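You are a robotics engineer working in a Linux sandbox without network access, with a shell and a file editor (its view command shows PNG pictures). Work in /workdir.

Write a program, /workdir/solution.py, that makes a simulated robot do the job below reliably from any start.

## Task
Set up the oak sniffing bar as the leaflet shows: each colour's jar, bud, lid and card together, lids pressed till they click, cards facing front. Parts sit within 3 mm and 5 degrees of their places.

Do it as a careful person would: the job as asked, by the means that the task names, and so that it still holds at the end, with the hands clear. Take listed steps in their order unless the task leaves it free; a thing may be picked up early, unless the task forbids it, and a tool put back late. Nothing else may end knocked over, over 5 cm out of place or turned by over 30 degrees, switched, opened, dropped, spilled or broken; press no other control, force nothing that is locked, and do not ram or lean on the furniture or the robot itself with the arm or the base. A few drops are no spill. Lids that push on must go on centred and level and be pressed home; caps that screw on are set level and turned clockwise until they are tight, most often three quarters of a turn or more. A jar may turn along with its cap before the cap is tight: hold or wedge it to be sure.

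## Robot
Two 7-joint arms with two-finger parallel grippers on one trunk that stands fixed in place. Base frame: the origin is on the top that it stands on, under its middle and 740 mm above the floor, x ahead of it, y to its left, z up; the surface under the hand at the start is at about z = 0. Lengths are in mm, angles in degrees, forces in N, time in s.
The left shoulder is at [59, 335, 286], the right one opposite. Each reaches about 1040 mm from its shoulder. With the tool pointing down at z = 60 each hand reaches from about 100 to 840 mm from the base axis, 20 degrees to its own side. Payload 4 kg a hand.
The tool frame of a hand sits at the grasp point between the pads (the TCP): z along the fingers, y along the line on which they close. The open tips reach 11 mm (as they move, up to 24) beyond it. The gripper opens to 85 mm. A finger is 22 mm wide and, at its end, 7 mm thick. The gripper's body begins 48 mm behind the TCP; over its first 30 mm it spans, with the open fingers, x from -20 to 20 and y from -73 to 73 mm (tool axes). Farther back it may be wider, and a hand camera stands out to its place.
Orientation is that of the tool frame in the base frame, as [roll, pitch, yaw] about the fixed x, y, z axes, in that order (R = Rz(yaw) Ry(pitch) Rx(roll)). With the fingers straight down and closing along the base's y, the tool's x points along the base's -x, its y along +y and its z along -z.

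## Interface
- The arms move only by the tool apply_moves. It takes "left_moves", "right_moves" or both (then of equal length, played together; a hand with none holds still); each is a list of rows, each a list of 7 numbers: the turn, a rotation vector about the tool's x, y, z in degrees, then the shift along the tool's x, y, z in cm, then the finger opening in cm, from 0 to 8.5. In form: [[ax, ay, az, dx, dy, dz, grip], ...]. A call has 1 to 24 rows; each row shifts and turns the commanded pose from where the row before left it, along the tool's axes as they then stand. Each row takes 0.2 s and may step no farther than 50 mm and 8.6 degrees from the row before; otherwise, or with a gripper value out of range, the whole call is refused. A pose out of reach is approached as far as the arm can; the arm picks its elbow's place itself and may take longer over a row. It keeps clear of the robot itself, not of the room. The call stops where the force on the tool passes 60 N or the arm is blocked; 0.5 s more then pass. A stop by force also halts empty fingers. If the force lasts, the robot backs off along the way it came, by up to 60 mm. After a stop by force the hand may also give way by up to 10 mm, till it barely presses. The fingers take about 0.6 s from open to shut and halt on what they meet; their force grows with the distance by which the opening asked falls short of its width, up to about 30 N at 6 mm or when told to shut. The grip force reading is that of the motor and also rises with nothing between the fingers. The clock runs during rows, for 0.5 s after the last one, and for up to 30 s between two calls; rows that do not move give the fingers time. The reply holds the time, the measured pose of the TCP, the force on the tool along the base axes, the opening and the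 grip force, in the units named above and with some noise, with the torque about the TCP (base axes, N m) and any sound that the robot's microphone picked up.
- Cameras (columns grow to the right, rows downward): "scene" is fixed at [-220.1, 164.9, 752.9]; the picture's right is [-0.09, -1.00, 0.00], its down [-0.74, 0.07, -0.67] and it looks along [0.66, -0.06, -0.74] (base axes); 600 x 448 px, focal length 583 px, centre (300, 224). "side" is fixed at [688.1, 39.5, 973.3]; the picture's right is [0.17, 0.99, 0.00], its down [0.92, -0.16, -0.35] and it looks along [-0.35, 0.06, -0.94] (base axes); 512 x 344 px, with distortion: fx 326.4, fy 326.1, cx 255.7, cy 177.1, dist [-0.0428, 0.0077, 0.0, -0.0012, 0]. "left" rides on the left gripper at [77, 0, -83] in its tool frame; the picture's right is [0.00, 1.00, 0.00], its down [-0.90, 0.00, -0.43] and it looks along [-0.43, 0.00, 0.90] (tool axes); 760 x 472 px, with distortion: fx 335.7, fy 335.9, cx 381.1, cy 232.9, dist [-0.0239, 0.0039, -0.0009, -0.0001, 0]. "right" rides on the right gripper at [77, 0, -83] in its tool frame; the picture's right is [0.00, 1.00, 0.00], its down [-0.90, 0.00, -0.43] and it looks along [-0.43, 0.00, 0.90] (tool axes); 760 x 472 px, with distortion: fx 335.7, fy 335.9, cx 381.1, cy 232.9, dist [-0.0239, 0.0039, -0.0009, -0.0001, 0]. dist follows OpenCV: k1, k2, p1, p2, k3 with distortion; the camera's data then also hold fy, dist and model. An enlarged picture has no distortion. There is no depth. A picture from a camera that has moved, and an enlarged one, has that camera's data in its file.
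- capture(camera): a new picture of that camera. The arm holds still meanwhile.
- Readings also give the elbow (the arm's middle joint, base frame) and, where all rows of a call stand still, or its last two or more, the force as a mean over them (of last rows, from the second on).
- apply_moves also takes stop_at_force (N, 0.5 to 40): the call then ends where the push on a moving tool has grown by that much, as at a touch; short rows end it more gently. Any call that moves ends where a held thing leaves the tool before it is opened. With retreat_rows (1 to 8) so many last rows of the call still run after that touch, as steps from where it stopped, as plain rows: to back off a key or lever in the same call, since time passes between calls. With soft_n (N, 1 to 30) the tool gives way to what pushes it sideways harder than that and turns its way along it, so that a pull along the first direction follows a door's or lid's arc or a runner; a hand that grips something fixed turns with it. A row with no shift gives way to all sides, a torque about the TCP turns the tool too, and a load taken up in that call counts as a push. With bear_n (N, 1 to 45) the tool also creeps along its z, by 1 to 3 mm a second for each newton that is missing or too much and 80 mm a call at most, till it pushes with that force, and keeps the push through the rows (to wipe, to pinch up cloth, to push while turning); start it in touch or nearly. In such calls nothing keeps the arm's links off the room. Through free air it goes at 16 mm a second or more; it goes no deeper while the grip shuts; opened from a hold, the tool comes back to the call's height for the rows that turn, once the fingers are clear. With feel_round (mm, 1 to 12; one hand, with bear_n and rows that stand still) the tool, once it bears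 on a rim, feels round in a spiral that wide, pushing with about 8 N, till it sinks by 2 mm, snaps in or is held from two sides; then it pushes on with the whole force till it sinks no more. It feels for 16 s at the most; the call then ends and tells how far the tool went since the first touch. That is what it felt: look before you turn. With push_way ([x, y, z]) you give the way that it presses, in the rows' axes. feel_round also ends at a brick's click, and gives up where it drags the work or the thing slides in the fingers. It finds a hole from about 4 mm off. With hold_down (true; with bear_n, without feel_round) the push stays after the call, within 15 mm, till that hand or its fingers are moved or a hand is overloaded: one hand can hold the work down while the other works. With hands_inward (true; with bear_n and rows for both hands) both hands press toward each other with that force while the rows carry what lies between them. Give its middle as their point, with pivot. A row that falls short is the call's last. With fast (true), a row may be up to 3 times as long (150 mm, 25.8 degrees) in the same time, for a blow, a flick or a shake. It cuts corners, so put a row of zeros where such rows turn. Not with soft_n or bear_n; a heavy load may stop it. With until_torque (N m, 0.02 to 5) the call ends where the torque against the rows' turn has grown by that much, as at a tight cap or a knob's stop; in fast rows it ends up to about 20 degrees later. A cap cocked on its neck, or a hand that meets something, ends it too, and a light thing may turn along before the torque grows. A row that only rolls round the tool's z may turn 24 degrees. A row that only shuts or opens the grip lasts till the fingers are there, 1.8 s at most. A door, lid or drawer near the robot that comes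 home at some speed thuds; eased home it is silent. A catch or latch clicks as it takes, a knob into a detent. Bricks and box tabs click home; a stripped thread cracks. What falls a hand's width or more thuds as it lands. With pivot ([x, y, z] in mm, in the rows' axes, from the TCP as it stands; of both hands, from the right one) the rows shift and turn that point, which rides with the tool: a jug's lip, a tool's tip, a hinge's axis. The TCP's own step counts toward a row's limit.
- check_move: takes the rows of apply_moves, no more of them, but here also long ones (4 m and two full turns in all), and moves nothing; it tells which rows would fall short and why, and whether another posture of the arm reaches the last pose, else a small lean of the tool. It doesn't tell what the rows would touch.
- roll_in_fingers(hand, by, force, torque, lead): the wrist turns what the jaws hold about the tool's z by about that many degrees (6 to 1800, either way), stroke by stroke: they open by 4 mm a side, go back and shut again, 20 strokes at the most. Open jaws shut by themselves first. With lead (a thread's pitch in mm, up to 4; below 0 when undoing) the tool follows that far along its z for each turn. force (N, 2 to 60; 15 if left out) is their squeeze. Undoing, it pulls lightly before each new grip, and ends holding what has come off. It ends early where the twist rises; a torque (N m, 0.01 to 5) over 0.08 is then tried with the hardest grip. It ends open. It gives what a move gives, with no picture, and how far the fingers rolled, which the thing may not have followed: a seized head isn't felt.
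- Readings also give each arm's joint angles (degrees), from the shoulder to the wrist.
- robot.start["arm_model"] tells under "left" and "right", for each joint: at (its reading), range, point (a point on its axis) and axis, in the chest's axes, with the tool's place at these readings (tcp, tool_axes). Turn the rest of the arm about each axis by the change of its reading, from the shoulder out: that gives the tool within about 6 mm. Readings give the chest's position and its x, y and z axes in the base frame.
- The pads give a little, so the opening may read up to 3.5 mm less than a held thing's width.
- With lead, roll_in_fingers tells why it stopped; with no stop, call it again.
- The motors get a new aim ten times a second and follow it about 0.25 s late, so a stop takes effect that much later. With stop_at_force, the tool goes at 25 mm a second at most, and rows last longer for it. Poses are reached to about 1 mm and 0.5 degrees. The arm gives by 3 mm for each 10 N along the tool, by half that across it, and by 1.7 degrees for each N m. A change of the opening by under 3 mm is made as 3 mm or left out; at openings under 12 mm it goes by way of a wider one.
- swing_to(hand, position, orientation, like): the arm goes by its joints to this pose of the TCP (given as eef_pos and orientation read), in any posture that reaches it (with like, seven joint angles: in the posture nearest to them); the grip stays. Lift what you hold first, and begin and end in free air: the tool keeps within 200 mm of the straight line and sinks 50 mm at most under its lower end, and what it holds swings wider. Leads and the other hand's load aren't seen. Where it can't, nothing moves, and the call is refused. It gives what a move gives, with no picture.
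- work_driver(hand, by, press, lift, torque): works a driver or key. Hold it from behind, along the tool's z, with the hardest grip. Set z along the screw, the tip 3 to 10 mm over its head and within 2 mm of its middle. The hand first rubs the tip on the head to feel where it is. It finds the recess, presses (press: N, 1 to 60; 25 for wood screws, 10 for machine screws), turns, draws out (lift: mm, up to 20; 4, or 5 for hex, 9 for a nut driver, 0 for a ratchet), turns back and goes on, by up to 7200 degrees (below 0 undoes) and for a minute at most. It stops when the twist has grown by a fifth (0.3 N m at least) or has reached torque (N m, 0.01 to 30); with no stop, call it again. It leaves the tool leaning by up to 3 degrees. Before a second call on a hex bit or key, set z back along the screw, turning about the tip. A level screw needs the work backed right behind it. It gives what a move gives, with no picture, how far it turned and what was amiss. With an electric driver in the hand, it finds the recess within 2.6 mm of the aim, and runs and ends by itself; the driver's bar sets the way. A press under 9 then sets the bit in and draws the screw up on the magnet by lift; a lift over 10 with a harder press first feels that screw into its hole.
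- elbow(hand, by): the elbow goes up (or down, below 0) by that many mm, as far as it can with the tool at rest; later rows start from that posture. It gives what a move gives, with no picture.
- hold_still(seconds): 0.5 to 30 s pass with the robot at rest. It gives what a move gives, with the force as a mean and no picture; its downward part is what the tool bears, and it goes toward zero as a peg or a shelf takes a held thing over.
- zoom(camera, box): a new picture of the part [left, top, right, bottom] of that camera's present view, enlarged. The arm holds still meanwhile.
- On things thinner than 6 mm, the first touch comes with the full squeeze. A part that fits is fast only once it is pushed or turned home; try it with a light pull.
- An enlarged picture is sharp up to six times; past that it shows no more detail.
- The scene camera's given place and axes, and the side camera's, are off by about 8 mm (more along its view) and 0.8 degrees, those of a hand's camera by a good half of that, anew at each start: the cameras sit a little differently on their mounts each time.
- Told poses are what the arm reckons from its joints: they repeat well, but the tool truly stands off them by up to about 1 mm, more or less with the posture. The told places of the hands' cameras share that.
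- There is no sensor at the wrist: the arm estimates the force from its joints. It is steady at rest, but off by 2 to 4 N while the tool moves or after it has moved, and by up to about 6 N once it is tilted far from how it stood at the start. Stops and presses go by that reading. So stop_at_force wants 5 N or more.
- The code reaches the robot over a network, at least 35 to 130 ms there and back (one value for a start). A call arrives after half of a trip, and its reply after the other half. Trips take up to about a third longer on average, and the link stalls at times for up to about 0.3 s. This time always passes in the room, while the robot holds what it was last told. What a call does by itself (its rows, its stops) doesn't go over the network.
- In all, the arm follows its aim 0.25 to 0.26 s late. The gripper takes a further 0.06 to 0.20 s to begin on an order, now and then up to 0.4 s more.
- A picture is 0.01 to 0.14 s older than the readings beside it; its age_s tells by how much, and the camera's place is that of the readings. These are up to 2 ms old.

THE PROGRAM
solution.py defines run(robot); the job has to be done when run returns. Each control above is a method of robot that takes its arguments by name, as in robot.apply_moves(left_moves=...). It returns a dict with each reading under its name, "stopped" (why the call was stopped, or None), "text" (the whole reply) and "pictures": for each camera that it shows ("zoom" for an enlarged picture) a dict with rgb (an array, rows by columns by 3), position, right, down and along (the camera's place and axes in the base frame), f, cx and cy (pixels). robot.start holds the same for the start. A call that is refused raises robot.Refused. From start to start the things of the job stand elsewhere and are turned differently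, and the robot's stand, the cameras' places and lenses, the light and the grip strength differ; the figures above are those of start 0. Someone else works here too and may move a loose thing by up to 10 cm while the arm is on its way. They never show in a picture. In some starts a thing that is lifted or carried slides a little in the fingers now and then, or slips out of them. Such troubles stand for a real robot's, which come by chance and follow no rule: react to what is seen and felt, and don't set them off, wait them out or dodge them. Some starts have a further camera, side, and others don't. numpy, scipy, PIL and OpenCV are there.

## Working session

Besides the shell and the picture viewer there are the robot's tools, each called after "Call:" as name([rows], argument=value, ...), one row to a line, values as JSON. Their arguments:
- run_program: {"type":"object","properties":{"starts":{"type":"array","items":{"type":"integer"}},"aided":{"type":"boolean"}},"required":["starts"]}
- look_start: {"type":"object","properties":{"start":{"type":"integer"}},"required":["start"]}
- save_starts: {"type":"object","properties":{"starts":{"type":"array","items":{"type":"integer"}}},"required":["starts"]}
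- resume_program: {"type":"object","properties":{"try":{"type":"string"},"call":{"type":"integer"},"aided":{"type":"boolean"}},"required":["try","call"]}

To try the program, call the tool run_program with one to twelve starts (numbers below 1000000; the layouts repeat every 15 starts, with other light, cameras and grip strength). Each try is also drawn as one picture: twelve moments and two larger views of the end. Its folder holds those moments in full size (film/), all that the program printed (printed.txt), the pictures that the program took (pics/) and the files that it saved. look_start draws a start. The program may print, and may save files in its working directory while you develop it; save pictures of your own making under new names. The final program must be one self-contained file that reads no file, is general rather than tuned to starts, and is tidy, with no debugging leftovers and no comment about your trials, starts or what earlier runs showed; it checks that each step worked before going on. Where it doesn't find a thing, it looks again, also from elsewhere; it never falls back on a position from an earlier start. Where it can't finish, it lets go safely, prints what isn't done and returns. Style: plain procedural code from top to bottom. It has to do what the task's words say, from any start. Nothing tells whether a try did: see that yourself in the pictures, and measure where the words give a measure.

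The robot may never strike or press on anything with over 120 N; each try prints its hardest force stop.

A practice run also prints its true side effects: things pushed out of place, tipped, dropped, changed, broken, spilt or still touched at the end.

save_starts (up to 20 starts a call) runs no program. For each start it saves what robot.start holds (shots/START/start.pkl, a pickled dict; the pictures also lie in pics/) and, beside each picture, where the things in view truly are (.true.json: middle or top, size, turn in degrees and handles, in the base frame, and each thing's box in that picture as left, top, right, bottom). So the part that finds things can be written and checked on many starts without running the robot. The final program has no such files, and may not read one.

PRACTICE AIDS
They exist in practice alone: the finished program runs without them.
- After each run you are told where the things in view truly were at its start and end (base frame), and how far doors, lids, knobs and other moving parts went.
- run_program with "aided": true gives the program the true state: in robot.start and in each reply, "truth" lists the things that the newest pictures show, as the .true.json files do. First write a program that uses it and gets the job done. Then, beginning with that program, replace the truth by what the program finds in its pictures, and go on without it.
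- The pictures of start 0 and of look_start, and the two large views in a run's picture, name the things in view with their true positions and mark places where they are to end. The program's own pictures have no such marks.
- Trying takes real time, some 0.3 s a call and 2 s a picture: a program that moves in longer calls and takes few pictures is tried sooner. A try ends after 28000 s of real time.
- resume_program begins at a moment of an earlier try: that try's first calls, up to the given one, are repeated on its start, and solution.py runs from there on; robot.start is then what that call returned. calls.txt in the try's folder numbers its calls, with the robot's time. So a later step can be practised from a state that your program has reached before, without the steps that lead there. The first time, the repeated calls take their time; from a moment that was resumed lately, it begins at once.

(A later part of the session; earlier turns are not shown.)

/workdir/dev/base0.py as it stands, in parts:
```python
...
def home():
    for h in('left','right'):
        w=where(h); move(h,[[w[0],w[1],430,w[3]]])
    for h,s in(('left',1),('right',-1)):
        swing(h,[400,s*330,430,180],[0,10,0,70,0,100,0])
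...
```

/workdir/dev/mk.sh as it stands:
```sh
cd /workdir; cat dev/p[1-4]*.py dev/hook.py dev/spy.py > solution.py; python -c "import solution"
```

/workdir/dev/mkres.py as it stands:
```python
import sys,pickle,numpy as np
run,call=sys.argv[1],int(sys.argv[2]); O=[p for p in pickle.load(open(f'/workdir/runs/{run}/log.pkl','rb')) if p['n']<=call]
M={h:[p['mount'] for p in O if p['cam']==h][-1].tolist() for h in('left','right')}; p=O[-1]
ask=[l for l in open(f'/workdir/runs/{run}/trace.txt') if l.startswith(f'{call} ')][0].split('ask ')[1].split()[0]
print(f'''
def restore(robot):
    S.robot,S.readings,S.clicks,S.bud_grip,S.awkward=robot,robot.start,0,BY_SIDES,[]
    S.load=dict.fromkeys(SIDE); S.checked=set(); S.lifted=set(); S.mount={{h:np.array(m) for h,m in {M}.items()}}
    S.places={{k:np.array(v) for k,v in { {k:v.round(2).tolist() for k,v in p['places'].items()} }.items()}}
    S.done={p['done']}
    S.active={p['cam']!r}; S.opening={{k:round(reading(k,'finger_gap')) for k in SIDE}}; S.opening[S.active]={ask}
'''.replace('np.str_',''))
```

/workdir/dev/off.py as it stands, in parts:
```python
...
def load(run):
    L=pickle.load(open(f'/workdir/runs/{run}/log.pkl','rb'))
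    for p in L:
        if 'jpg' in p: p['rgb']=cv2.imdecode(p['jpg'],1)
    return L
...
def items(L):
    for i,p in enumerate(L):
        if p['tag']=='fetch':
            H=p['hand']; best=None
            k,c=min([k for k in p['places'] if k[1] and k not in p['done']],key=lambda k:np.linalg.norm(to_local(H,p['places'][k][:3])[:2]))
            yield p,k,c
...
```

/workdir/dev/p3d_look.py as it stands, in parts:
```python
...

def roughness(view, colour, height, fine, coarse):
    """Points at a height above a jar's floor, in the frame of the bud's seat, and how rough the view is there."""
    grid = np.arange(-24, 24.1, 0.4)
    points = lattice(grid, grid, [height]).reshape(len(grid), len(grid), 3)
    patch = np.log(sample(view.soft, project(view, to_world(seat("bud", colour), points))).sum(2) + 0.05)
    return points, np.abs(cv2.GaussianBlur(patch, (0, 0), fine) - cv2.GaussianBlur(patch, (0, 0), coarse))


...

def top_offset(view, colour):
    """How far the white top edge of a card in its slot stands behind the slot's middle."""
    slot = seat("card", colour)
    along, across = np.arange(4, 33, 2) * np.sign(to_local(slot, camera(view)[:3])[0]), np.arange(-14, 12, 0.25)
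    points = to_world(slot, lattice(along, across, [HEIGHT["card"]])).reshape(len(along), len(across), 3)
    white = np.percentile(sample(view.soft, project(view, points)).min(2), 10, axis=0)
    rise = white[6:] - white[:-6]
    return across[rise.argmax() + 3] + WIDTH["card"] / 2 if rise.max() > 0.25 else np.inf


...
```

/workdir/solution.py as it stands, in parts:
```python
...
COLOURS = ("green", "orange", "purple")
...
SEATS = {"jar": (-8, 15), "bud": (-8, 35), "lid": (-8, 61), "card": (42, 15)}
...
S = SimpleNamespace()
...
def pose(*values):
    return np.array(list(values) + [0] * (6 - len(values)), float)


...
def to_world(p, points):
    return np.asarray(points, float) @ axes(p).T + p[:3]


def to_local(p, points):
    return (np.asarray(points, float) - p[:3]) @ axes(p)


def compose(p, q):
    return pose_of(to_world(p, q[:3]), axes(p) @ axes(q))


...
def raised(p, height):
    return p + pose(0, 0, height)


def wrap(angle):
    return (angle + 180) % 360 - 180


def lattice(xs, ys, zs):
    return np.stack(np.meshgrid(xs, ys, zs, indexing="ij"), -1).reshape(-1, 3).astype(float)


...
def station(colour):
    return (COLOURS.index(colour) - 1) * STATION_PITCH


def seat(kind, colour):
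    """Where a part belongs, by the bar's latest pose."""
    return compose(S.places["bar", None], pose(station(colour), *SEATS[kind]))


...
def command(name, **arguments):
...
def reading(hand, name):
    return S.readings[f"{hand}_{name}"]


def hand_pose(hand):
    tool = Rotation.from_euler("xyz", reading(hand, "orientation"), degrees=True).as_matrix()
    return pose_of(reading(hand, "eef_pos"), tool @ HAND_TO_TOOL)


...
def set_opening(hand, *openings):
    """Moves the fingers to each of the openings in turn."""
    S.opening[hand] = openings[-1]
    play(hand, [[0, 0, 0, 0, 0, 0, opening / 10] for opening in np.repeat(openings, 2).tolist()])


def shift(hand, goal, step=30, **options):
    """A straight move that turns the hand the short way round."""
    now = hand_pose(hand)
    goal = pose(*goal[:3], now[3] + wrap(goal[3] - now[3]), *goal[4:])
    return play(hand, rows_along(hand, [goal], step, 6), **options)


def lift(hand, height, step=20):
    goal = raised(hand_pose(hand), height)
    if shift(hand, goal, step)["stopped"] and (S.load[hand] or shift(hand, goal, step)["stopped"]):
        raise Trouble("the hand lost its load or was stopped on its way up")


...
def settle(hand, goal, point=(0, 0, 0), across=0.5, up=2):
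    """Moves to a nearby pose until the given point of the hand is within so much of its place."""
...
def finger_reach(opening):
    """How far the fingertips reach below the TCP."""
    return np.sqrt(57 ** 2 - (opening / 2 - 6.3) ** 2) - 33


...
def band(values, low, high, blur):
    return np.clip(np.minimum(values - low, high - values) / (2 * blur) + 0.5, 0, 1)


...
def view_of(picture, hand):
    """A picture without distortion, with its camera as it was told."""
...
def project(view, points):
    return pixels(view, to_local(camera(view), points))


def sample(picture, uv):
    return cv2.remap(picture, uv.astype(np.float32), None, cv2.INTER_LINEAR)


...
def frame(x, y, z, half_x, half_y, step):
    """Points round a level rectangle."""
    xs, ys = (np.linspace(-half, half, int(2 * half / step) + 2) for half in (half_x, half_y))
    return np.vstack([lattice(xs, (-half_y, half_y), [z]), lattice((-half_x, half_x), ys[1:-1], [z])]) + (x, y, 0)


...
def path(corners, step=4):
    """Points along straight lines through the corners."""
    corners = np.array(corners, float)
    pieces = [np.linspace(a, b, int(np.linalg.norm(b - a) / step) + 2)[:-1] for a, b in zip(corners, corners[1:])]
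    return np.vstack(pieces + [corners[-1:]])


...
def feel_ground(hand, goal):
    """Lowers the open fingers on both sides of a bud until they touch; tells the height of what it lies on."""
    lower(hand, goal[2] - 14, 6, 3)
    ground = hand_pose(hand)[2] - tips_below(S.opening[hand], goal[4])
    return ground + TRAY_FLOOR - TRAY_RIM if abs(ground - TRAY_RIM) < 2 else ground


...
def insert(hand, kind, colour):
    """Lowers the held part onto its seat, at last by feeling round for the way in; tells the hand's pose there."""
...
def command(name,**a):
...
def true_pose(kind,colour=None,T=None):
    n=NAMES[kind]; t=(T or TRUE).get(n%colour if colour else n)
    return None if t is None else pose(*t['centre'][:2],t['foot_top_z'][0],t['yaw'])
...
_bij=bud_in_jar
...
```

```bash
cd /workdir; grep -n "feel_ground" runs/075_start18/trace.txt | head -3 | cut -c1-220; sed -n '150,166p' runs/075_start18/trace.txt | cut -c1-200; cat dev/x2.py; python3 - <<'E'
import pickle,cv2,numpy as np
L=pickle.load(open('/workdir/runs/075_start18/log.pkl','rb'))
ims=[cv2.imdecode(p['jpg'],1)[...,::-1] for p in L if p['tag']=='reach_for' and 150<p['n']<290][:4]
print([p['n'] for p in L if p['tag']=='reach_for' and 150<p['n']<290])
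cv2.imwrite('/workdir/dev/m2.png',np.hstack([i[100:,180:580] for i in ims]))
E
```

```text
169:169 shift<lower<lower<feel_ground r [ 335.4 -415.2   27.4 -165.4    0.     0. ] gap 31.6/0.1 ask 31.0 F[1.8, 1.1, 0.2] q[-60, 54, -65, 134, 76, 49, -46] stopped in row 15 (right hand): the force on the tool change  
216:216 shift<lower<lower<feel_ground r [ 330.1 -415.7   27.5 -164.5    0.2    0. ] gap 31.6/0.0 ask 31.0 F[0.3, 1.0, 0.6] q[-60, 52, -63, 135, 76, 46, -45] stopped in row 13 (right hand): the force on the tool change  
225:225 shift<lower<lower<feel_ground r [ 332.5 -415.8   27.5 -164.    -0.3    0. ] gap 31.6/0.2 ask 31.0 F[-0.1, 1.3, 0.9] q[-59, 51, -61, 134, 74, 45, -43] stopped in row 15 (right hand): the force on the tool change  
150 look<aim<insert<put l [ 337.1 -141.2  116.7   86.9    0.1    0. ] gap 49.6/33.4 ask 0.0 F[0.2, 0.0, 0.8] q[56, 42, -5, 80, 4, 56, 30]   
151 shift<settle<aim<insert l [ 338.4 -141.    80.    86.9    0.1    0. ] gap 49.6/34.0 ask 0.0 F[2.0, 0.3, 1.4] q[56, 45, -5, 82, 4, 52, 30]   
152 shift<settle<aim<insert l [ 338.4 -141.    79.9   86.9    0.1    0. ] gap 49.6/33.7 ask 0.0 F[2.0, 0.8, 1.4] q[56, 45, -5, 82, 4, 52, 30]   
153 shift<settle<aim<insert l [ 337.4 -140.4   80.8   86.9    0.1    0. ] gap 49.6/33.7 ask 0.0 F[1.7, -0.3, 0.6] q[56, 45, -5, 82, 4, 52, 30]   
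154 shift<settle<aim<insert l [ 336.8 -141.2   80.7   86.9    0.4   -0.5] gap 49.6/33.9 ask 0.0 F[2.0, 0.4, 0.4] q[56, 45, -4, 83, 4, 51, 30]   
155 shift<settle<aim<insert l [ 338.4 -141.1   80.3   86.9    0.2    0. ] gap 49.6/33.3 ask 0.0 F[1.9, -0.8, 0.4] q[56, 45, -5, 82, 4, 52, 30]   
156 look<aim<insert<put l [ 338.4 -141.1   80.3   86.9    0.2    0. ] gap 49.6/33.3 ask 0.0 F[1.9, -0.8, 0.4] q[56, 45, -5, 82, 4, 52, 30]   
157 shift<lower<lower<insert l [ 338.6 -141.6   61.8   86.9    0.1    0. ] gap 49.6/34.0 ask 0.0 F[1.2, 0.1, 3.1] q[56, 47, -5, 83, 4, 49, 30] stopped in row 8 (left hand): the force on the tool chang
158 set_opening<put<set_up<attempt l [ 338.5 -141.6   61.7   86.9    0.1    0. ] gap 68.3/0.0 ask 68.0 F[1.1, 0.1, 2.7] q[56, 47, -5, 83, 4, 49, 30]   
159 shift<lift<put<set_up l [ 338.4 -140.8  121.8   86.9    0.2    0. ] gap 68.3/0.0 ask 68.0 F[-0.2, 0.6, 1.2] q[55, 42, -5, 80, 4, 57, 30]   
160 look<set_up<attempt<run l [ 338.4 -140.8  121.8   86.9    0.2    0. ] gap 68.3/0.0 ask 68.0 F[-0.2, 0.6, 1.2] q[55, 42, -5, 80, 4, 57, 30]   
161 park<use<approach<reach_for l [ 338.4 -140.8  121.8   86.9    0.2    0. ] gap 68.3/0.0 ask 68.0 F[-0.2, 0.6, 1.2] q[55, 42, -5, 80, 4, 57, 30]   every row is in reach
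162 follow<park<use<approach l [ 237.3  560.2  436.1 -129.5   -0.3    0.1] gap 68.3/0.2 ask 68.0 F[0.1, -0.9, 1.6] q[16, -9, 58, 86, 7, 98, -7]   
163 follow<park<use<approach l [ 233.   590.8  449.9 -123.5   -0.2   -0.1] gap 68.3/0.0 ask 68.0 F[-0.8, -0.1, 0.4] q[14, -2, 68, 81, 2, 99, -1]   
164 approach<reach_for<fetch<fetch r [ 228.  -589.1  450.4  122.8   -0.2    0.3] gap 68.3/0.0 ask 31.0 F[0.5, 1.7, -1.1] q[-121, 27, -106, 78, 27, 107, -35]   every row is in reach
165 follow<approach<reach_for<fetch r [ 334.9 -412.7  120.9 -159.5    0.    -0.1] gap 31.6/0.0 ask 31.0 F[0.3, 0.3, -0.2] q[-70, 46, -84, 129, 56, 60, -26]   
166 look<reach_for<fetch<fetch r [ 334.9 -412.7  120.9 -159.5    0.    -0.1] gap 31.6/0.0 ask 31.0 F[0.3, 0.3, -0.2] q[-70, 46, -84, 129, 56, 60, -26]   

def rolled(A,roll,h,gap):
    return compose(compose(A,pose(0,0,0,0,0,roll)),pose(0,0,h+finger_reach(gap)))
def run(robot):
    S.robot,S.readings,S.clicks=robot,robot.start,0
    S.opening={'right':31,'left':85}; S.load=dict.fromkeys(SIDE); S.places={}; S.done=set(); S.active=h='right'; S.mount=dict.fromkeys(SIDE,pose())
    def T():
        for t in robot.capture(camera=h)['truth']:
            if t['name']=='green bud': return pose(*t['centre'],t['yaw']),t['tilt']
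    H=hand_pose(h); out={}
    t2,a2=T(); home=pose(450,-240,0,H[3])
    for i in range(30):
        beta,step=[(10,3.2),(10,15),(18,3.2),(18,15),(5,15)][i%5]
        yaw=t2[3]+180*round(wrap(H[3]-t2[3])/180)
        goal=compose(pose(*t2[:2],t2[2]-5,yaw),pose(0,0,finger_reach(21)))
        set_opening(h,31); settle(h,raised(goal,24),across=.4); g=feel_ground(h,goal); G=hand_pose(h)
        shift(h,raised(G,4.5),4); set_opening(h,28,24.8,27.2,24,27.2,23.2,26.4,22.4,25.6)
        A=pose(*G[:2],g+9.5,G[3])
        shift(h,rolled(A,15,3,19),4); settle(h,rolled(A,30,2.7,19),(0,0,-26),across=.4,up=.4)
        fs=[]
        for a in np.arange(20,17.2,-.125):
            set_opening(h,a+3.2,a); f=reading(h,'finger_force'); fs.append('%d'%round(f*10))
            if f>1.5: break
        lift(h,25); t1,a1=T()
        head='a%.1f [%s]'%(a,' '.join(fs[-3:]))
        if t1[2]<t2[2]+15: out.setdefault((beta,step),[]).append(head+' MISS'); t2=t1; continue
        A=raised(home,11+11.5+16.5*np.sin(np.radians(beta)))
        shift(h,rolled(raised(A,25),beta,2.7,19)); settle(h,rolled(A,beta,2.7,19),(0,0,-26),across=.4,up=.5); t1,a1=T(); f2=reading(h,'finger_force')
        N=compose(hand_pose(h),pose(0,0,-2.7-finger_reach(19))); F=pose(*N[:3],N[3])
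        set_opening(h,a+step); lift(h,15); t2,a2=T(); d=to_local(F,t2[:3]); d1=to_local(F,t1[:3])
        out.setdefault((beta,step),[]).append(head+' f%.1f in%.0f,%.0f,%.0f t%d -> %.0f,%.0f y%d t%d'%(f2,*d1,a1,d[0]-d1[0],d[1],wrap(2*(t2[3]-N[3]))/2,a2))
    for k,v in out.items(): print(k,'\n  '+'\n  '.join(v))
    save_log()
[166, 168, 208, 210, 220, 222, 277, 279]
```

View /workdir/dev/m2.png

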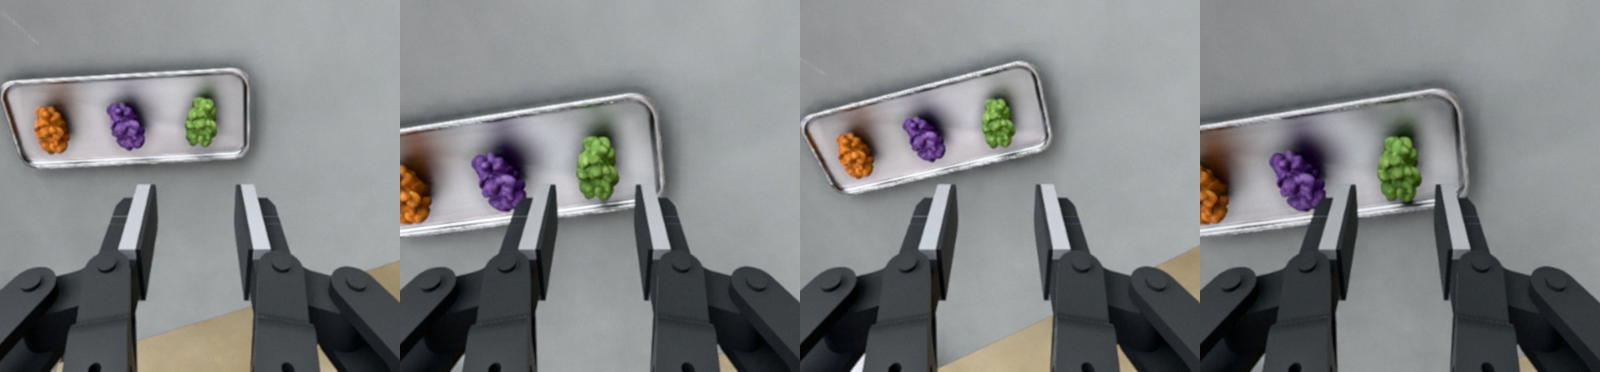

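```bash
cd /workdir; cat > dev/x12.py <<'E'

def _run(robot):
    restore(robot); h=S.active
    def T():
        for t in robot.capture(camera=h)['truth']:
            if t['name']=='green bud': return pose(*t['centre'],t['yaw']),t['tilt']
    H=hand_pose(h); t2,a2=T(); print(t2,a2)
    for height in (17,16,15,13,11,8):
        yaw=t2[3]+90+180*round(wrap(H[3]+80-t2[3]-90)/180)
        goal=pose(*t2[:2],4+height+finger_reach(33),yaw)
        set_opening(h,42); settle(h,raised(goal,14),across=.4); settle(h,goal,across=.5,up=.3)
        fs=[]
        for a in np.arange(35,22,-.25):
            set_opening(h,a+3.2,a); f=reading(h,'finger_force'); fs.append('%d'%round(f*10))
            if f>1.5: break
        print(height,'a',a,reading(h,'finger_gap'),' '.join(fs[-8:]),'dz %.1f'%(hand_pose(h)[2]-goal[2]))
        lift(h,16); command('hold_still',seconds=3); t1,a1=T(); f=reading(h,'finger_force')
        set_opening(h,a+6); lift(h,15); t2,a2=T(); print('  held',t1[:4],a1,f,'landed',t2[:4],a2,'hand',hand_pose(h)[:4].round(1))
E
sh dev/mk.sh; python3 dev/mkres.py 075_start18 168 >> solution.py; cat dev/x12.py >> solution.py; python3 -c "import solution"
```

```text
(no output)
```

Call:
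resume_program(try="075_start18", call=168, aided=true)

```text
start 18: the program ran to its end; ended at 629 s after 280 calls; force stops 0; side effects: none; picture: runs/093_start18/film.png
truly, at the start (base frame, mm): oak jar bar middle [302.0, -53.0, 14.0], turned -64.0 degrees; green sniffing jar middle [-6.0, 116.0, 26.0], turned -29.0 degrees; green bud middle [336.0, -415.0, 14.0], turned 14.0 degrees; green name card middle [528.0, -175.0, 63.0], turned -9.0 degrees; orange sniffing jar middle [136.0, 130.0, 26.0], turned -39.0 degrees; orange bud middle [297.0, -327.0, 14.0], turned 28.0 degrees; orange name card middle [534.0, -138.0, 63.0], turned -9.0 degrees; purple sniffing jar middle [93.0, -53.0, 26.0], turned -45.0 degrees; purple bud middle [316.0, -371.0, 14.0], turned 42.0 degrees; purple name card middle [522.0, -213.0, 63.0], turned -9.0 degrees; green lens lid middle [297.0, 169.0, 8.0], turned -51.0 degrees; orange lens lid middle [53.0, 188.0, 8.0], turned -53.0 degrees; purple lens lid middle [150.0, 260.0, 8.0], turned -56.0 degrees; card holder middle [528.0, -177.0, 13.0], turned -9.0 degrees; sample tray middle [316.0, -371.0, 4.0], turned -66.0 degrees; leaflet middle [509.0, 195.0, 133.0], turned -49.0 degrees
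truly, at the end (base frame, mm): oak jar bar middle [302.0, -53.0, 14.0], turned -64.0 degrees; green sniffing jar middle [251.0, 29.0, 41.0], turned 12.0 degrees; green bud middle [341.0, -425.0, 14.0], turned 6.0 degrees; green name card middle [528.0, -175.0, 63.0], turned -9.0 degrees; orange sniffing jar middle [295.0, -57.0, 41.0], turned -117.0 degrees; orange bud middle [296.0, -328.0, 14.0], turned 27.0 degrees; orange name card middle [534.0, -138.0, 63.0], turned -9.0 degrees; purple sniffing jar middle [339.0, -143.0, 41.0], turned -108.0 degrees; purple bud middle [316.0, -372.0, 14.0], turned 41.0 degrees; purple name card middle [522.0, -213.0, 63.0], turned -9.0 degrees; green lens lid middle [297.0, 169.0, 8.0], turned -51.0 degrees; orange lens lid middle [53.0, 188.0, 8.0], turned -53.0 degrees; purple lens lid middle [150.0, 260.0, 8.0], turned -56.0 degrees; sample tray middle [315.0, -372.0, 4.0], turned -67.0 degrees; card holder middle [528.0, -177.0, 13.0], turned -9.0 degrees
[ 336. -415.   14.   14.    0.    0.] 0
17 a 22.25 22.8 2 0 1 0 3 1 1 1 dz 0.5
  held [ 338. -415.   14.   14.] 0 0.0 landed [ 338. -415.   14.   14.] 0 hand [ 336.4 -415.6   75.7  -76.1]
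16 a 22.25 21.1 5 2 2 3 1 1 0 1 dz 0.9
  held [ 339. -414.   14.   14.] 0 0.1 landed [ 339. -414.   14.   14.] 0 hand [ 338.  -415.2   74.6  -75.9]
15 a 22.25 22.8 9 2 3 3 2 0 3 4 dz 1.5
  held [ 344. -428.   14.   12.] 0 0.1 landed [ 344. -428.   14.   12.] 0 hand [ 339.9 -413.9   74.   -76.3]
13 a 31.25 29.9 1 2 7 7 10 0 8 19 dz -0.1
  held [ 344. -427.   30.   12.] 1 1.7 landed [ 344. -427.   14.   12.] 0 hand [ 343.5 -428.6   70.9  -78.1]
11 a 32.75 32.6 0 0 1 1 1 4 1 17 dz 0.1
  held [ 343. -425.   14.    6.] 0 0.0 landed [ 343. -425.   14.    6.] 0 hand [ 344.2 -426.7   69.6  -78.3]
8 a 31.75 30.3 0 0 9 11 7 1 15 17 dz 0.4
  held [ 342. -425.   29.    6.] 0 1.7 landed [ 341. -425.   14.    6.] 0 hand [ 342.4 -425.1   66.6  -83.9]

267 628.6
```

```bash
cd /workdir; cat > dev/x12.py <<'E'

def _run(robot):
    restore(robot); h=S.active; out={}
    def T():
        for t in robot.capture(camera=h)['truth']:
            if t['name']=='green bud': return pose(*t['centre'],t['yaw']),t['tilt']
    H=hand_pose(h); t2,a2=T(); home=pose(430,-400,0,H[3]); print(t2,a2)
    for i in range(24):
        height=(8,12,10)[i%3]
        yaw=t2[3]+180*round(wrap(H[3]-t2[3])/180)
        goal=compose(pose(*t2[:2],t2[2]-5,yaw),pose(0,0,finger_reach(21)))
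        set_opening(h,31); settle(h,raised(goal,24),across=.4); g=feel_ground(h,goal); G=hand_pose(h)
        shift(h,raised(G,4.5),4); set_opening(h,28,24.8,27.2,24,27.2,23.2,26.4,22.4,26)
        goal=pose(*G[:2],g+height+finger_reach(33),G[3]+90)
        shift(h,raised(G,24)); set_opening(h,42); shift(h,raised(goal,14)); settle(h,raised(goal,14),across=.4); settle(h,goal,across=.5,up=.3)
        set_opening(h,38,35.6,38.8,34.8,38)
        fs=[]
        for a in np.arange(34,29,-.125):
            set_opening(h,a+3.2,a); f=reading(h,'finger_force'); fs.append('%x'%min(15,round(f*5)))
            if f>1.15:
                shift(h,raised(goal,5),3); command('hold_still',seconds=3)
                if reading(h,'finger_force')>.45: break
                fs.append('|'); shift(h,goal,2); set_opening(h,37); settle(h,goal,across=1,up=.3)
        head='a%.1f %s'%(a,''.join(fs))
        lift(h,30); t1,a1=T()
        if t1[2]<t2[2]+15: out.setdefault(height,[]).append(head+' MISS'); t2=t1; continue
        A=pose(*home[:2],32.5+finger_reach(33),home[3]+90)
        settle(h,A,across=.4,up=.5); command('hold_still',seconds=15); t1,a1=T(); f2=reading(h,'finger_force'); F=hand_pose(h); F[3]-=90
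        set_opening(h,a+3.2); lift(h,15); t2,a2=T(); d=to_local(F,t2[:3]); d1=to_local(F,t1[:3])
        out.setdefault(height,[]).append(head+' f%.1f in %.0f,%.0f,z%.0f y%d t%d -> %.0f,%.0f y%d t%d'%(f2,*d1[:2],t1[2],wrap(2*(t1[3]-F[3]))/2,a1,*d[:2],wrap(2*(t2[3]-F[3]))/2,a2))
    for k,v in out.items(): print(k,'\n  '+'\n  '.join(v))
E
sh dev/mk.sh; python3 dev/mkres.py 075_start18 168 >> solution.py; cat dev/x12.py >> solution.py; python3 -c "import solution"
```

```text
(no output)
```

Call:
resume_program(try="075_start18", call=168, aided=true)

```text
start 18: the program ran to its end; ended at 2125 s after 1071 calls; force stops 0; side effects: none; picture: runs/094_start18/film.png
truly, at the start (base frame, mm): oak jar bar middle [302.0, -53.0, 14.0], turned -64.0 degrees; green sniffing jar middle [-6.0, 116.0, 26.0], turned -29.0 degrees; green bud middle [336.0, -415.0, 14.0], turned 14.0 degrees; green name card middle [528.0, -175.0, 63.0], turned -9.0 degrees; orange sniffing jar middle [136.0, 130.0, 26.0], turned -39.0 degrees; orange bud middle [297.0, -327.0, 14.0], turned 28.0 degrees; orange name card middle [534.0, -138.0, 63.0], turned -9.0 degrees; purple sniffing jar middle [93.0, -53.0, 26.0], turned -45.0 degrees; purple bud middle [316.0, -371.0, 14.0], turned 42.0 degrees; purple name card middle [522.0, -213.0, 63.0], turned -9.0 degrees; green lens lid middle [297.0, 169.0, 8.0], turned -51.0 degrees; orange lens lid middle [53.0, 188.0, 8.0], turned -53.0 degrees; purple lens lid middle [150.0, 260.0, 8.0], turned -56.0 degrees; card holder middle [528.0, -177.0, 13.0], turned -9.0 degrees; sample tray middle [316.0, -371.0, 4.0], turned -66.0 degrees; leaflet middle [509.0, 195.0, 133.0], turned -49.0 degrees
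truly, at the end (base frame, mm): oak jar bar middle [302.0, -53.0, 14.0], turned -64.0 degrees; green sniffing jar middle [251.0, 29.0, 41.0], turned 12.0 degrees; green bud middle [421.0, -402.0, 10.0], turned 14.0 degrees; green name card middle [528.0, -175.0, 63.0], turned -9.0 degrees; orange sniffing jar middle [295.0, -57.0, 41.0], turned -117.0 degrees; orange bud middle [297.0, -327.0, 14.0], turned 28.0 degrees; orange name card middle [534.0, -138.0, 63.0], turned -9.0 degrees; purple sniffing jar middle [339.0, -143.0, 41.0], turned -108.0 degrees; purple bud middle [316.0, -371.0, 14.0], turned 42.0 degrees; purple name card middle [522.0, -213.0, 63.0], turned -9.0 degrees; green lens lid middle [297.0, 169.0, 8.0], turned -51.0 degrees; orange lens lid middle [53.0, 188.0, 8.0], turned -53.0 degrees; purple lens lid middle [150.0, 260.0, 8.0], turned -56.0 degrees; sample tray middle [316.0, -371.0, 4.0], turned -66.0 degrees; card holder middle [528.0, -177.0, 13.0], turned -9.0 degrees; stock carton middle [827.0, -544.0, 45.0], turned -48.0 degrees
[ 336. -415.   14.   14.    0.    0.] 0
8 
  a33.0 000000006 f1.1 in -0,-0,z35 y0 t0 -> 2,0 y0 t0
  a33.0 000000007 f1.2 in -0,1,z34 y0 t120 -> -1,-0 y0 t120
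  a32.8 00000000048 f1.7 in -0,-0,z34 y0 t120 -> -40,59 y31 t180
  a33.0 000000008 f1.1 in -0,0,z33 y0 t179 -> 4,-19 y16 t120
  a32.5 0022000000626 f1.4 in 0,0,z34 y0 t60 -> 7,-1 y-4 t60
  a32.1 0000330000455567 f0.5 in -0,0,z34 y0 t0 -> -10,1 y0 t0
  a33.1 00000026 f0.6 in -0,-1,z34 y0 t0 -> -13,17 y31 t60
  a32.0 0000000003354445c f1.6 in 0,-0,z33 y0 t60 -> 10,4 y11 t120
12 
  a31.8 00000222003443406|68 f1.3 in 0,-0,z30 y0 t0 -> 16,-54 y24 t60
  a31.9 00000002002423222b f1.6 in 0,0,z29 y0 t120 -> 1,0 y0 t120
  a29.1 1000000000002122203143035442212261006|425 MISS
  a32.4 00003200006256 f1.0 in -0,2,z30 y0 t120 -> -0,34 y-1 t60
  a31.6 00003000006|644313419 f1.5 in 0,0,z30 y0 t60 -> 2,-0 y0 t60
  a31.8 0000001048|224422108 f1.4 in -1,0,z29 y0 t1 -> 3,1 y0 t0
  a32.9 0000000047 f1.3 in -0,1,z31 y0 t60 -> 5,-7 y-10 t60
  a31.9 00000000433246|4228 f1.4 in -0,0,z30 y0 t120 -> 2,1 y0 t120
10 
  a32.5 0000100002556 f0.1 in -0,-0,z30 y0 t60 -> 15,52 y-36 t120
  a31.9 000010100068|454556 f1.4 in -0,0,z32 y0 t120 -> 1,0 y0 t120
  a32.1 0030000000143446 f0.1 in -4,1,z10 y0 t180 -> -4,1 y0 t180
  a32.8 00000000048 f1.4 in -0,1,z31 y0 t60 -> -2,-4 y-4 t60
  a31.9 0001100000213666|38 f1.1 in -0,-0,z32 y0 t60 -> -14,25 y11 t0
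  a32.8 00000000008 f0.8 in 0,0,z30 y0 t0 -> 0,0 y0 t0
  a32.8 00000010238 f0.9 in -1,-0,z32 y0 t60 -> 5,-5 y-4 t60
  a32.6 000220000046 f1.1 in 0,1,z33 y0 t120 -> 10,1 y0 t120

1000 2124.8
```

```bash
cd /workdir; cat > dev/t20.py <<'E'
import sys,pickle; sys.path.insert(0,'/workdir')
import numpy as np, cv2
from solution import band,wrap
from scipy.optimize import minimize
D=pickle.load(open('dev/t19.pkl','rb'))
g=np.arange(-24,24.1,0.2); X,Y=np.meshgrid(g,g,indexing='ij'); floor=np.hypot(X,Y)<18.7
def G(a,s): return cv2.GaussianBlur(a,(0,0),s/0.2)
def votes(d,fine=.3,coarse=.7,close=2.8,mode=0):
    p=d['patch'].astype(np.float32)
    L=np.log(p.sum(2)+.05)
    if mode==0: r=np.abs(G(L,fine)-G(L,coarse))
    elif mode==1:
        s=G(L,fine); r=np.hypot(cv2.Sobel(s,-1,1,0),cv2.Sobel(s,-1,0,1))
    k=int(close/.2)|1; r=cv2.morphologyEx(r,cv2.MORPH_CLOSE,cv2.getStructuringElement(cv2.MORPH_ELLIPSE,(k,k)))
    lev=np.sqrt(np.prod(np.percentile(r[floor],(30,75))))
    return (np.minimum(r/lev,2)-1)*floor
def outline(q,a,b,taper,n):
    c,s=np.cos(np.radians(q[2])),np.sin(np.radians(q[2])); x=c*(X-q[0])+s*(Y-q[1]); y=-s*(X-q[0])+c*(Y-q[1])
    return band((np.abs(x/a)**n+np.abs(y/b/(1-taper*np.clip(x/a,-1,1)))**n)**(1/n),-1,1,.1)
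def est(V,e,a=16.7,b=10.5,taper=0,n=2):
    best=None
    for t in ((0,180) if taper else (0,)):
        q0=np.array([e[0],e[1],e[3]+t]); r=minimize(lambda q:-(V*outline(q,a,b,taper,n)).sum(),q0,method='Nelder-Mead',options=dict(initial_simplex=q0+np.array([[0,0,0],[.7,0,0],[0,.7,0],[0,0,3]]),xatol=.1,fatol=1))
        if best is None or r.fun<best.fun: best=r
    return best.x
near=[d for d in D if np.hypot(*d['xy'])<4.5]
def report(tag,E):
    e=np.array([wrap(2*(d['yaw']-q[2]))/2 for d,q in zip(near,E)]); p=np.array([d['xy']-q[:2] for d,q in zip(near,E)]); R=np.array([d['tilt']>20 for d in near])
    print(tag,'flat %.1f sd %.1f max %.1f'%(e[~R].mean(),e[~R].std(),np.abs(e[~R]-e[~R].mean()).max()),'rolled',e[R].round(0),'xy',p.mean(0).round(1),p.std(0).round(2))
if __name__=='__main__':
    print(len(near),[ (d['run'][9:],d['c'][0],d['tilt']) for d in near if d['tilt']>20])
    report('now',[d['est'][[0,1,3]] for d in near])
    for mode,fine in ((0,.3),(1,.25)):
        V=[votes(d,fine=fine,mode=mode) for d in near]
        for k in (dict(),dict(taper=.15),dict(taper=.15,n=2.6,a=16.5,b=10),dict(taper=.25,n=3,a=16,b=9.5),dict(n=3,a=16,b=9.5)):
            report(str((mode,k)),[est(v,d['est'],**k) for v,d in zip(V,near)])
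E
python3 dev/t20.py
```

```text
73 [('15', 'o', 60), ('27', 'g', 60), ('27', 'g', 60), ('27', 'p', 60), ('18', 'g', 61), ('18', 'g', 61), ('24', 'g', 60), ('27', 'o', 120), ('27', 'o', 120)]
now flat 0.8 sd 1.7 max 5.4 rolled [ 2.  0. -2. -2.  3.  2.  3. -2. -3.] xy [-0.1  0. ] [0.8 0.6]
(0, {}) flat 0.8 sd 1.7 max 4.2 rolled [ 3.  0. -1. -1.  3.  3.  3. -2. -2.] xy [-0.4 -0. ] [0.68 0.54]
(0, {'taper': 0.15}) flat 0.2 sd 1.6 max 3.8 rolled [ 2. -1. -2. -2.  3.  3.  2. -1. -1.] xy [ 0. -0.] [0.56 0.55]
(0, {'taper': 0.15, 'n': 2.6, 'a': 16.5, 'b': 10}) flat 0.2 sd 1.4 max 3.2 rolled [ 1. -2. -2. -3.  2.  2.  1.  1. -0.] xy [ 0. -0.] [0.63 0.56]
(0, {'taper': 0.25, 'n': 3, 'a': 16, 'b': 9.5}) flat -0.4 sd 1.3 max 3.1 rolled [ 0. -3. -4. -3.  2.  2. -0.  1.  0.] xy [ 0.3 -0. ] [0.7  0.57]
(0, {'n': 3, 'a': 16, 'b': 9.5}) flat 1.0 sd 1.3 max 3.3 rolled [ 1. -0. -1. -5.  3.  2.  0.  1. -0.] xy [-0.3 -0. ] [0.64 0.56]
(1, {}) flat 0.3 sd 1.3 max 3.5 rolled [ 2. -1. -1. -1.  4.  3.  2. -0. -1.] xy [-0.3  0.1] [0.65 0.54]
(1, {'taper': 0.15}) flat -0.1 sd 1.3 max 3.2 rolled [ 1. -2. -2. -2.  3.  2.  1.  0. -0.] xy [0.1 0.1] [0.53 0.55]
(1, {'taper': 0.15, 'n': 2.6, 'a': 16.5, 'b': 10}) flat -0.2 sd 1.1 max 3.0 rolled [-0. -2. -2. -3.  2.  1.  0.  2.  1.] xy [0.2 0. ] [0.58 0.55]
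(1, {'taper': 0.25, 'n': 3, 'a': 16, 'b': 9.5}) flat -0.6 sd 1.1 max 3.2 rolled [-2. -4. -4. -3.  1. -0. -1.  2.  2.] xy [0.5 0.1] [0.68 0.56]
(1, {'n': 3, 'a': 16, 'b': 9.5}) flat 0.5 sd 1.1 max 2.6 rolled [ 2. -1. -1. -4.  3.  2. -0.  2.  1.] xy [-0.2  0. ] [0.58 0.54]
```

```bash
cd /workdir; cat > dev/t21.py <<'E'
import sys; sys.path.insert(0,'/workdir/dev')
from t20 import *
from multiprocessing import Pool
def job(a):
    import io,contextlib
    fine,close,k=a; V=[votes(d,fine=fine,close=close,mode=1) for d in near]; b=io.StringIO()
    with contextlib.redirect_stdout(b): report(str((fine,close,k)),[est(v,d['est'],*k) for v,d in zip(V,near)])
    return b.getvalue()
A=[(f,c,(16.5,10,.12,2.6)) for f in (.15,.25,.4) for c in (1.2,2.8,4.4)]+[(.25,2.8,k) for k in ((17,10.5,.12,2.6),(16.5,10.5,.1,3),(17,10,.1,2.4),(17,11,.12,2.3),(16,9.5,.12,2.6))]
cv2.setNumThreads(1)
with Pool(4) as p: print(''.join(p.map(job,A)))
E
nproc; time python3 dev/t21.py
```

```text
2
(0.15, 1.2, (16.5, 10, 0.12, 2.6)) flat 0.1 sd 0.9 max 1.8 rolled [-0. -2. -3. -3.  2.  2.  1.  1.  1.] xy [0.2 0.1] [0.5  0.55]
(0.15, 2.8, (16.5, 10, 0.12, 2.6)) flat -0.0 sd 1.1 max 3.0 rolled [ 0. -2. -2. -3.  2.  1.  0.  1.  1.] xy [0.1 0.1] [0.57 0.55]
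(0.15, 4.4, (16.5, 10, 0.12, 2.6)) flat 0.4 sd 1.5 max 3.8 rolled [-1. -0. -0. -2.  1.  2.  2.  1.  1.] xy [-0.3  0.1] [0.89 0.55]
(0.25, 1.2, (16.5, 10, 0.12, 2.6)) flat -0.0 sd 1.0 max 2.1 rolled [-0. -2. -2. -3.  3.  2.  0.  1.  1.] xy [0.3 0. ] [0.51 0.55]
(0.25, 2.8, (16.5, 10, 0.12, 2.6)) flat -0.1 sd 1.1 max 2.9 rolled [-0. -2. -2. -3.  2.  1.  0.  2.  1.] xy [0.1 0. ] [0.56 0.55]
(0.25, 4.4, (16.5, 10, 0.12, 2.6)) flat 0.4 sd 1.6 max 3.7 rolled [-1. -1. -0. -3.  2.  2.  2.  2.  1.] xy [-0.3  0.1] [0.87 0.55]
(0.4, 1.2, (16.5, 10, 0.12, 2.6)) flat -0.3 sd 1.3 max 2.8 rolled [-0. -2. -1. -4.  3.  2.  0.  2.  2.] xy [0.3 0.1] [0.56 0.57]
(0.4, 2.8, (16.5, 10, 0.12, 2.6)) flat -0.1 sd 1.3 max 3.1 rolled [-0. -2. -1. -4.  2.  1.  0.  3.  1.] xy [0.1 0.1] [0.59 0.56]
(0.4, 4.4, (16.5, 10, 0.12, 2.6)) flat 0.3 sd 1.9 max 5.1 rolled [-1. -1. -2. -4.  2.  2.  2.  3.  2.] xy [-0.2  0.1] [0.86 0.57]
(0.25, 2.8, (17, 10.5, 0.12, 2.6)) flat -0.1 sd 1.5 max 3.5 rolled [ 1. -0. -1. -2.  2.  0.  1.  3.  2.] xy [0.1 0.1] [0.73 0.56]
(0.25, 2.8, (16.5, 10.5, 0.1, 3)) flat -0.2 sd 1.7 max 4.1 rolled [-1. -1. -1. -2.  2.  0.  1.  5.  3.] xy [0.1 0.1] [0.68 0.56]
(0.25, 2.8, (17, 10, 0.1, 2.4)) flat 0.0 sd 1.2 max 2.6 rolled [ 1. -1. -1. -2.  2.  1.  1.  1.  0.] xy [0.1 0.1] [0.62 0.55]
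(0.25, 2.8, (17, 11, 0.12, 2.3)) flat -0.2 sd 1.6 max 3.3 rolled [ 1.  0. -0. -2.  2.  1.  2.  2.  1.] xy [0.1 0.1] [0.66 0.58]
(0.25, 2.8, (16, 9.5, 0.12, 2.6)) flat 0.0 sd 1.0 max 2.3 rolled [ 0. -3. -3. -3.  2.  1. -0.  1.  0.] xy [0.1 0. ] [0.5  0.55]

real	0m52.165s
user	1m23.256s
sys	0m18.327s
```

```bash
cd /workdir; python3 - <<'E'
import re
p='dev/p3d_look.py'; s=open(p).read()
a=s.index('def roughness('); b=s.index('def top_offset(')
new='''def floor_patch(view, colour):
    """Points above a jar's floor, in the frame of the bud's seat, and the logarithm of the view's brightness there."""
    grid = np.arange(-24, 24.1, 0.3)
    points = lattice(grid, grid, [12.5]).reshape(len(grid), len(grid), 3)
    return points, np.log(sample(view.soft, project(view, to_world(seat("bud", colour), points))).sum(2) + 0.05)


def oval(points, half_x, half_y):
    """Below 1 for points within a level oval."""
    return np.hypot(points[..., 0] / half_x, points[..., 1] / half_y)


def holds_bud(view, colour):
    """Tells a bud in its jar from the jar's smooth floor by its rough surface."""
    points, patch = floor_patch(view, colour)
    rough = np.abs(cv2.GaussianBlur(patch, (0, 0), 2) - cv2.GaussianBlur(patch, (0, 0), 6.7))
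    return np.median(rough[oval(points, 13, 8) < 1]) > 0.018


def bud_in_jar(view, colour):
    """The pose at which a bud's tapered outline best covers what is rough on a jar's floor, in its seat's frame."""
    points, patch = floor_patch(view, colour)
    rough = np.hypot(*np.gradient(patch))
    rough = cv2.morphologyEx(rough, cv2.MORPH_CLOSE, cv2.getStructuringElement(cv2.MORPH_ELLIPSE, (5, 5)))
    floor = oval(points, 18.7, 18.7) < 1
    level = np.sqrt(np.prod(np.percentile(rough[floor], (30, 75))))
    votes, found = (np.minimum(rough / level, 2) - 1) * floor, []
    for yaw in range(360):
        x, y, _ = to_local(pose(0, 0, 0, yaw), points).transpose(2, 0, 1)
        outline = band(np.linalg.norm([x / 16.8, y / (10 - x / 15)], 2.5, axis=0), -1, 1, 0.1)
        sums = cv2.filter2D(votes, -1, outline, borderType=cv2.BORDER_CONSTANT)
        found.append((sums.max(), *points.reshape(-1, 3)[sums.argmax(), :2], 0, wrap(2 * yaw) / 2))
    return pose(*max(found)[1:])


'''
open(p,'w').write(s[:a]+new+s[b:])
E
sh dev/mk.sh; cat > dev/t22.py <<'E'
import sys,pickle,glob,time; sys.path.insert(0,'/workdir')
import numpy as np, cv2
from solution import *
import solution as s
E=[];H=[]
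for run in sorted(glob.glob('runs/0[679]*/log.pkl')+glob.glob('runs/1*/log.pkl')):
    if run<sys.argv[1]: continue
    L=pickle.load(open(run,'rb'))
    for i,q in enumerate(L):
        def view():
            p=dict(q); p['rgb']=cv2.imdecode(p['jpg'],1); S.mount={p['cam']:p['mount']}; S.places=L[min(i+1,len(L)-1)]['places'] if not q['zoom'] else q['places']; return view_of(p,p['cam'])
        if q['tag'] in('set_up','look_down') and not q['zoom'] and 'oak jar bar' in q['truth'] and ('bar',None) in q['places']:
            for c in COLOURS:
                tb=compose(true_pose('bar',None,q['truth']),pose(station(c),*SEATS['bud']))
                if np.hypot(*(q['hand']-tb)[:2])<20 and ('jar',c) in q['done'] and not any(k=='lid' for k,_ in q['done']) and ('lid',c) in q['places'] and np.hypot(*(q['places']['lid',c]-tb)[:2])>50 and q['hand'][2]<200:
                    v=view(); P,patch=floor_patch(v,c); r=np.abs(cv2.GaussianBlur(patch,(0,0),2)-cv2.GaussianBlur(patch,(0,0),6.7))
                    H.append((np.linalg.norm(to_local(tb,q['truth'][c+' bud']['centre'])[:2])<20,np.median(r[oval(P,13,8)<1])))
        if not q['zoom'] or not L[i-1]['tag'].startswith('top'): continue
        c=L[i-1]['tag'].split()[1]; t=q['truth'][c+' bud']; v=view()
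        t0=time.process_time(); r=s._bij(v,c); dt=time.process_time()-t0
        tb=compose(true_pose('bar',None,q['truth']),pose(station(c),*SEATS['bud'])); xy=to_local(tb,t['centre'])[:2]
        E.append((*(xy-r[:2]),wrap(2*(t['yaw']-seat('bud',c)[3]-r[3]))/2,t['tilt']>20,np.hypot(*xy)))
E=np.array(E); print(len(E),dt)
for m in ((E[:,3]==0)&(E[:,4]<4.5),(E[:,3]==1)&(E[:,4]<4.5),E[:,4]>=4.5): print(m.sum(),E[m,:3].mean(0),E[m,:3].std(0),np.abs(E[m,:3]).max(0))
H=np.array(H,float); print('with',np.sort(H[H[:,0]==1,1])[:5].round(4)*1000,'without',np.sort(H[H[:,0]==0,1])[-5:].round(4)*1000,len(H))
E
time python3 dev/t22.py runs/069
```

```text
90 1.1908418369999936
64 [0.32 0.08 0.04] [0.58 0.53 0.98] [1.59 1.41 1.84]
9 [ 0.09 -0.1  -0.07] [0.33 0.63 1.58] [0.84 1.13 2.72]
17 [-0.03  0.34 -1.59] [0.84 0.74 3.1 ] [ 1.5   1.33 10.71]
with [27.9 32.3 43.9 43.9 46.9] without [4.5 4.6 5.  6.2 8.5] 62
real	1m50.486s
user	1m48.123s
sys	0m0.606s
```

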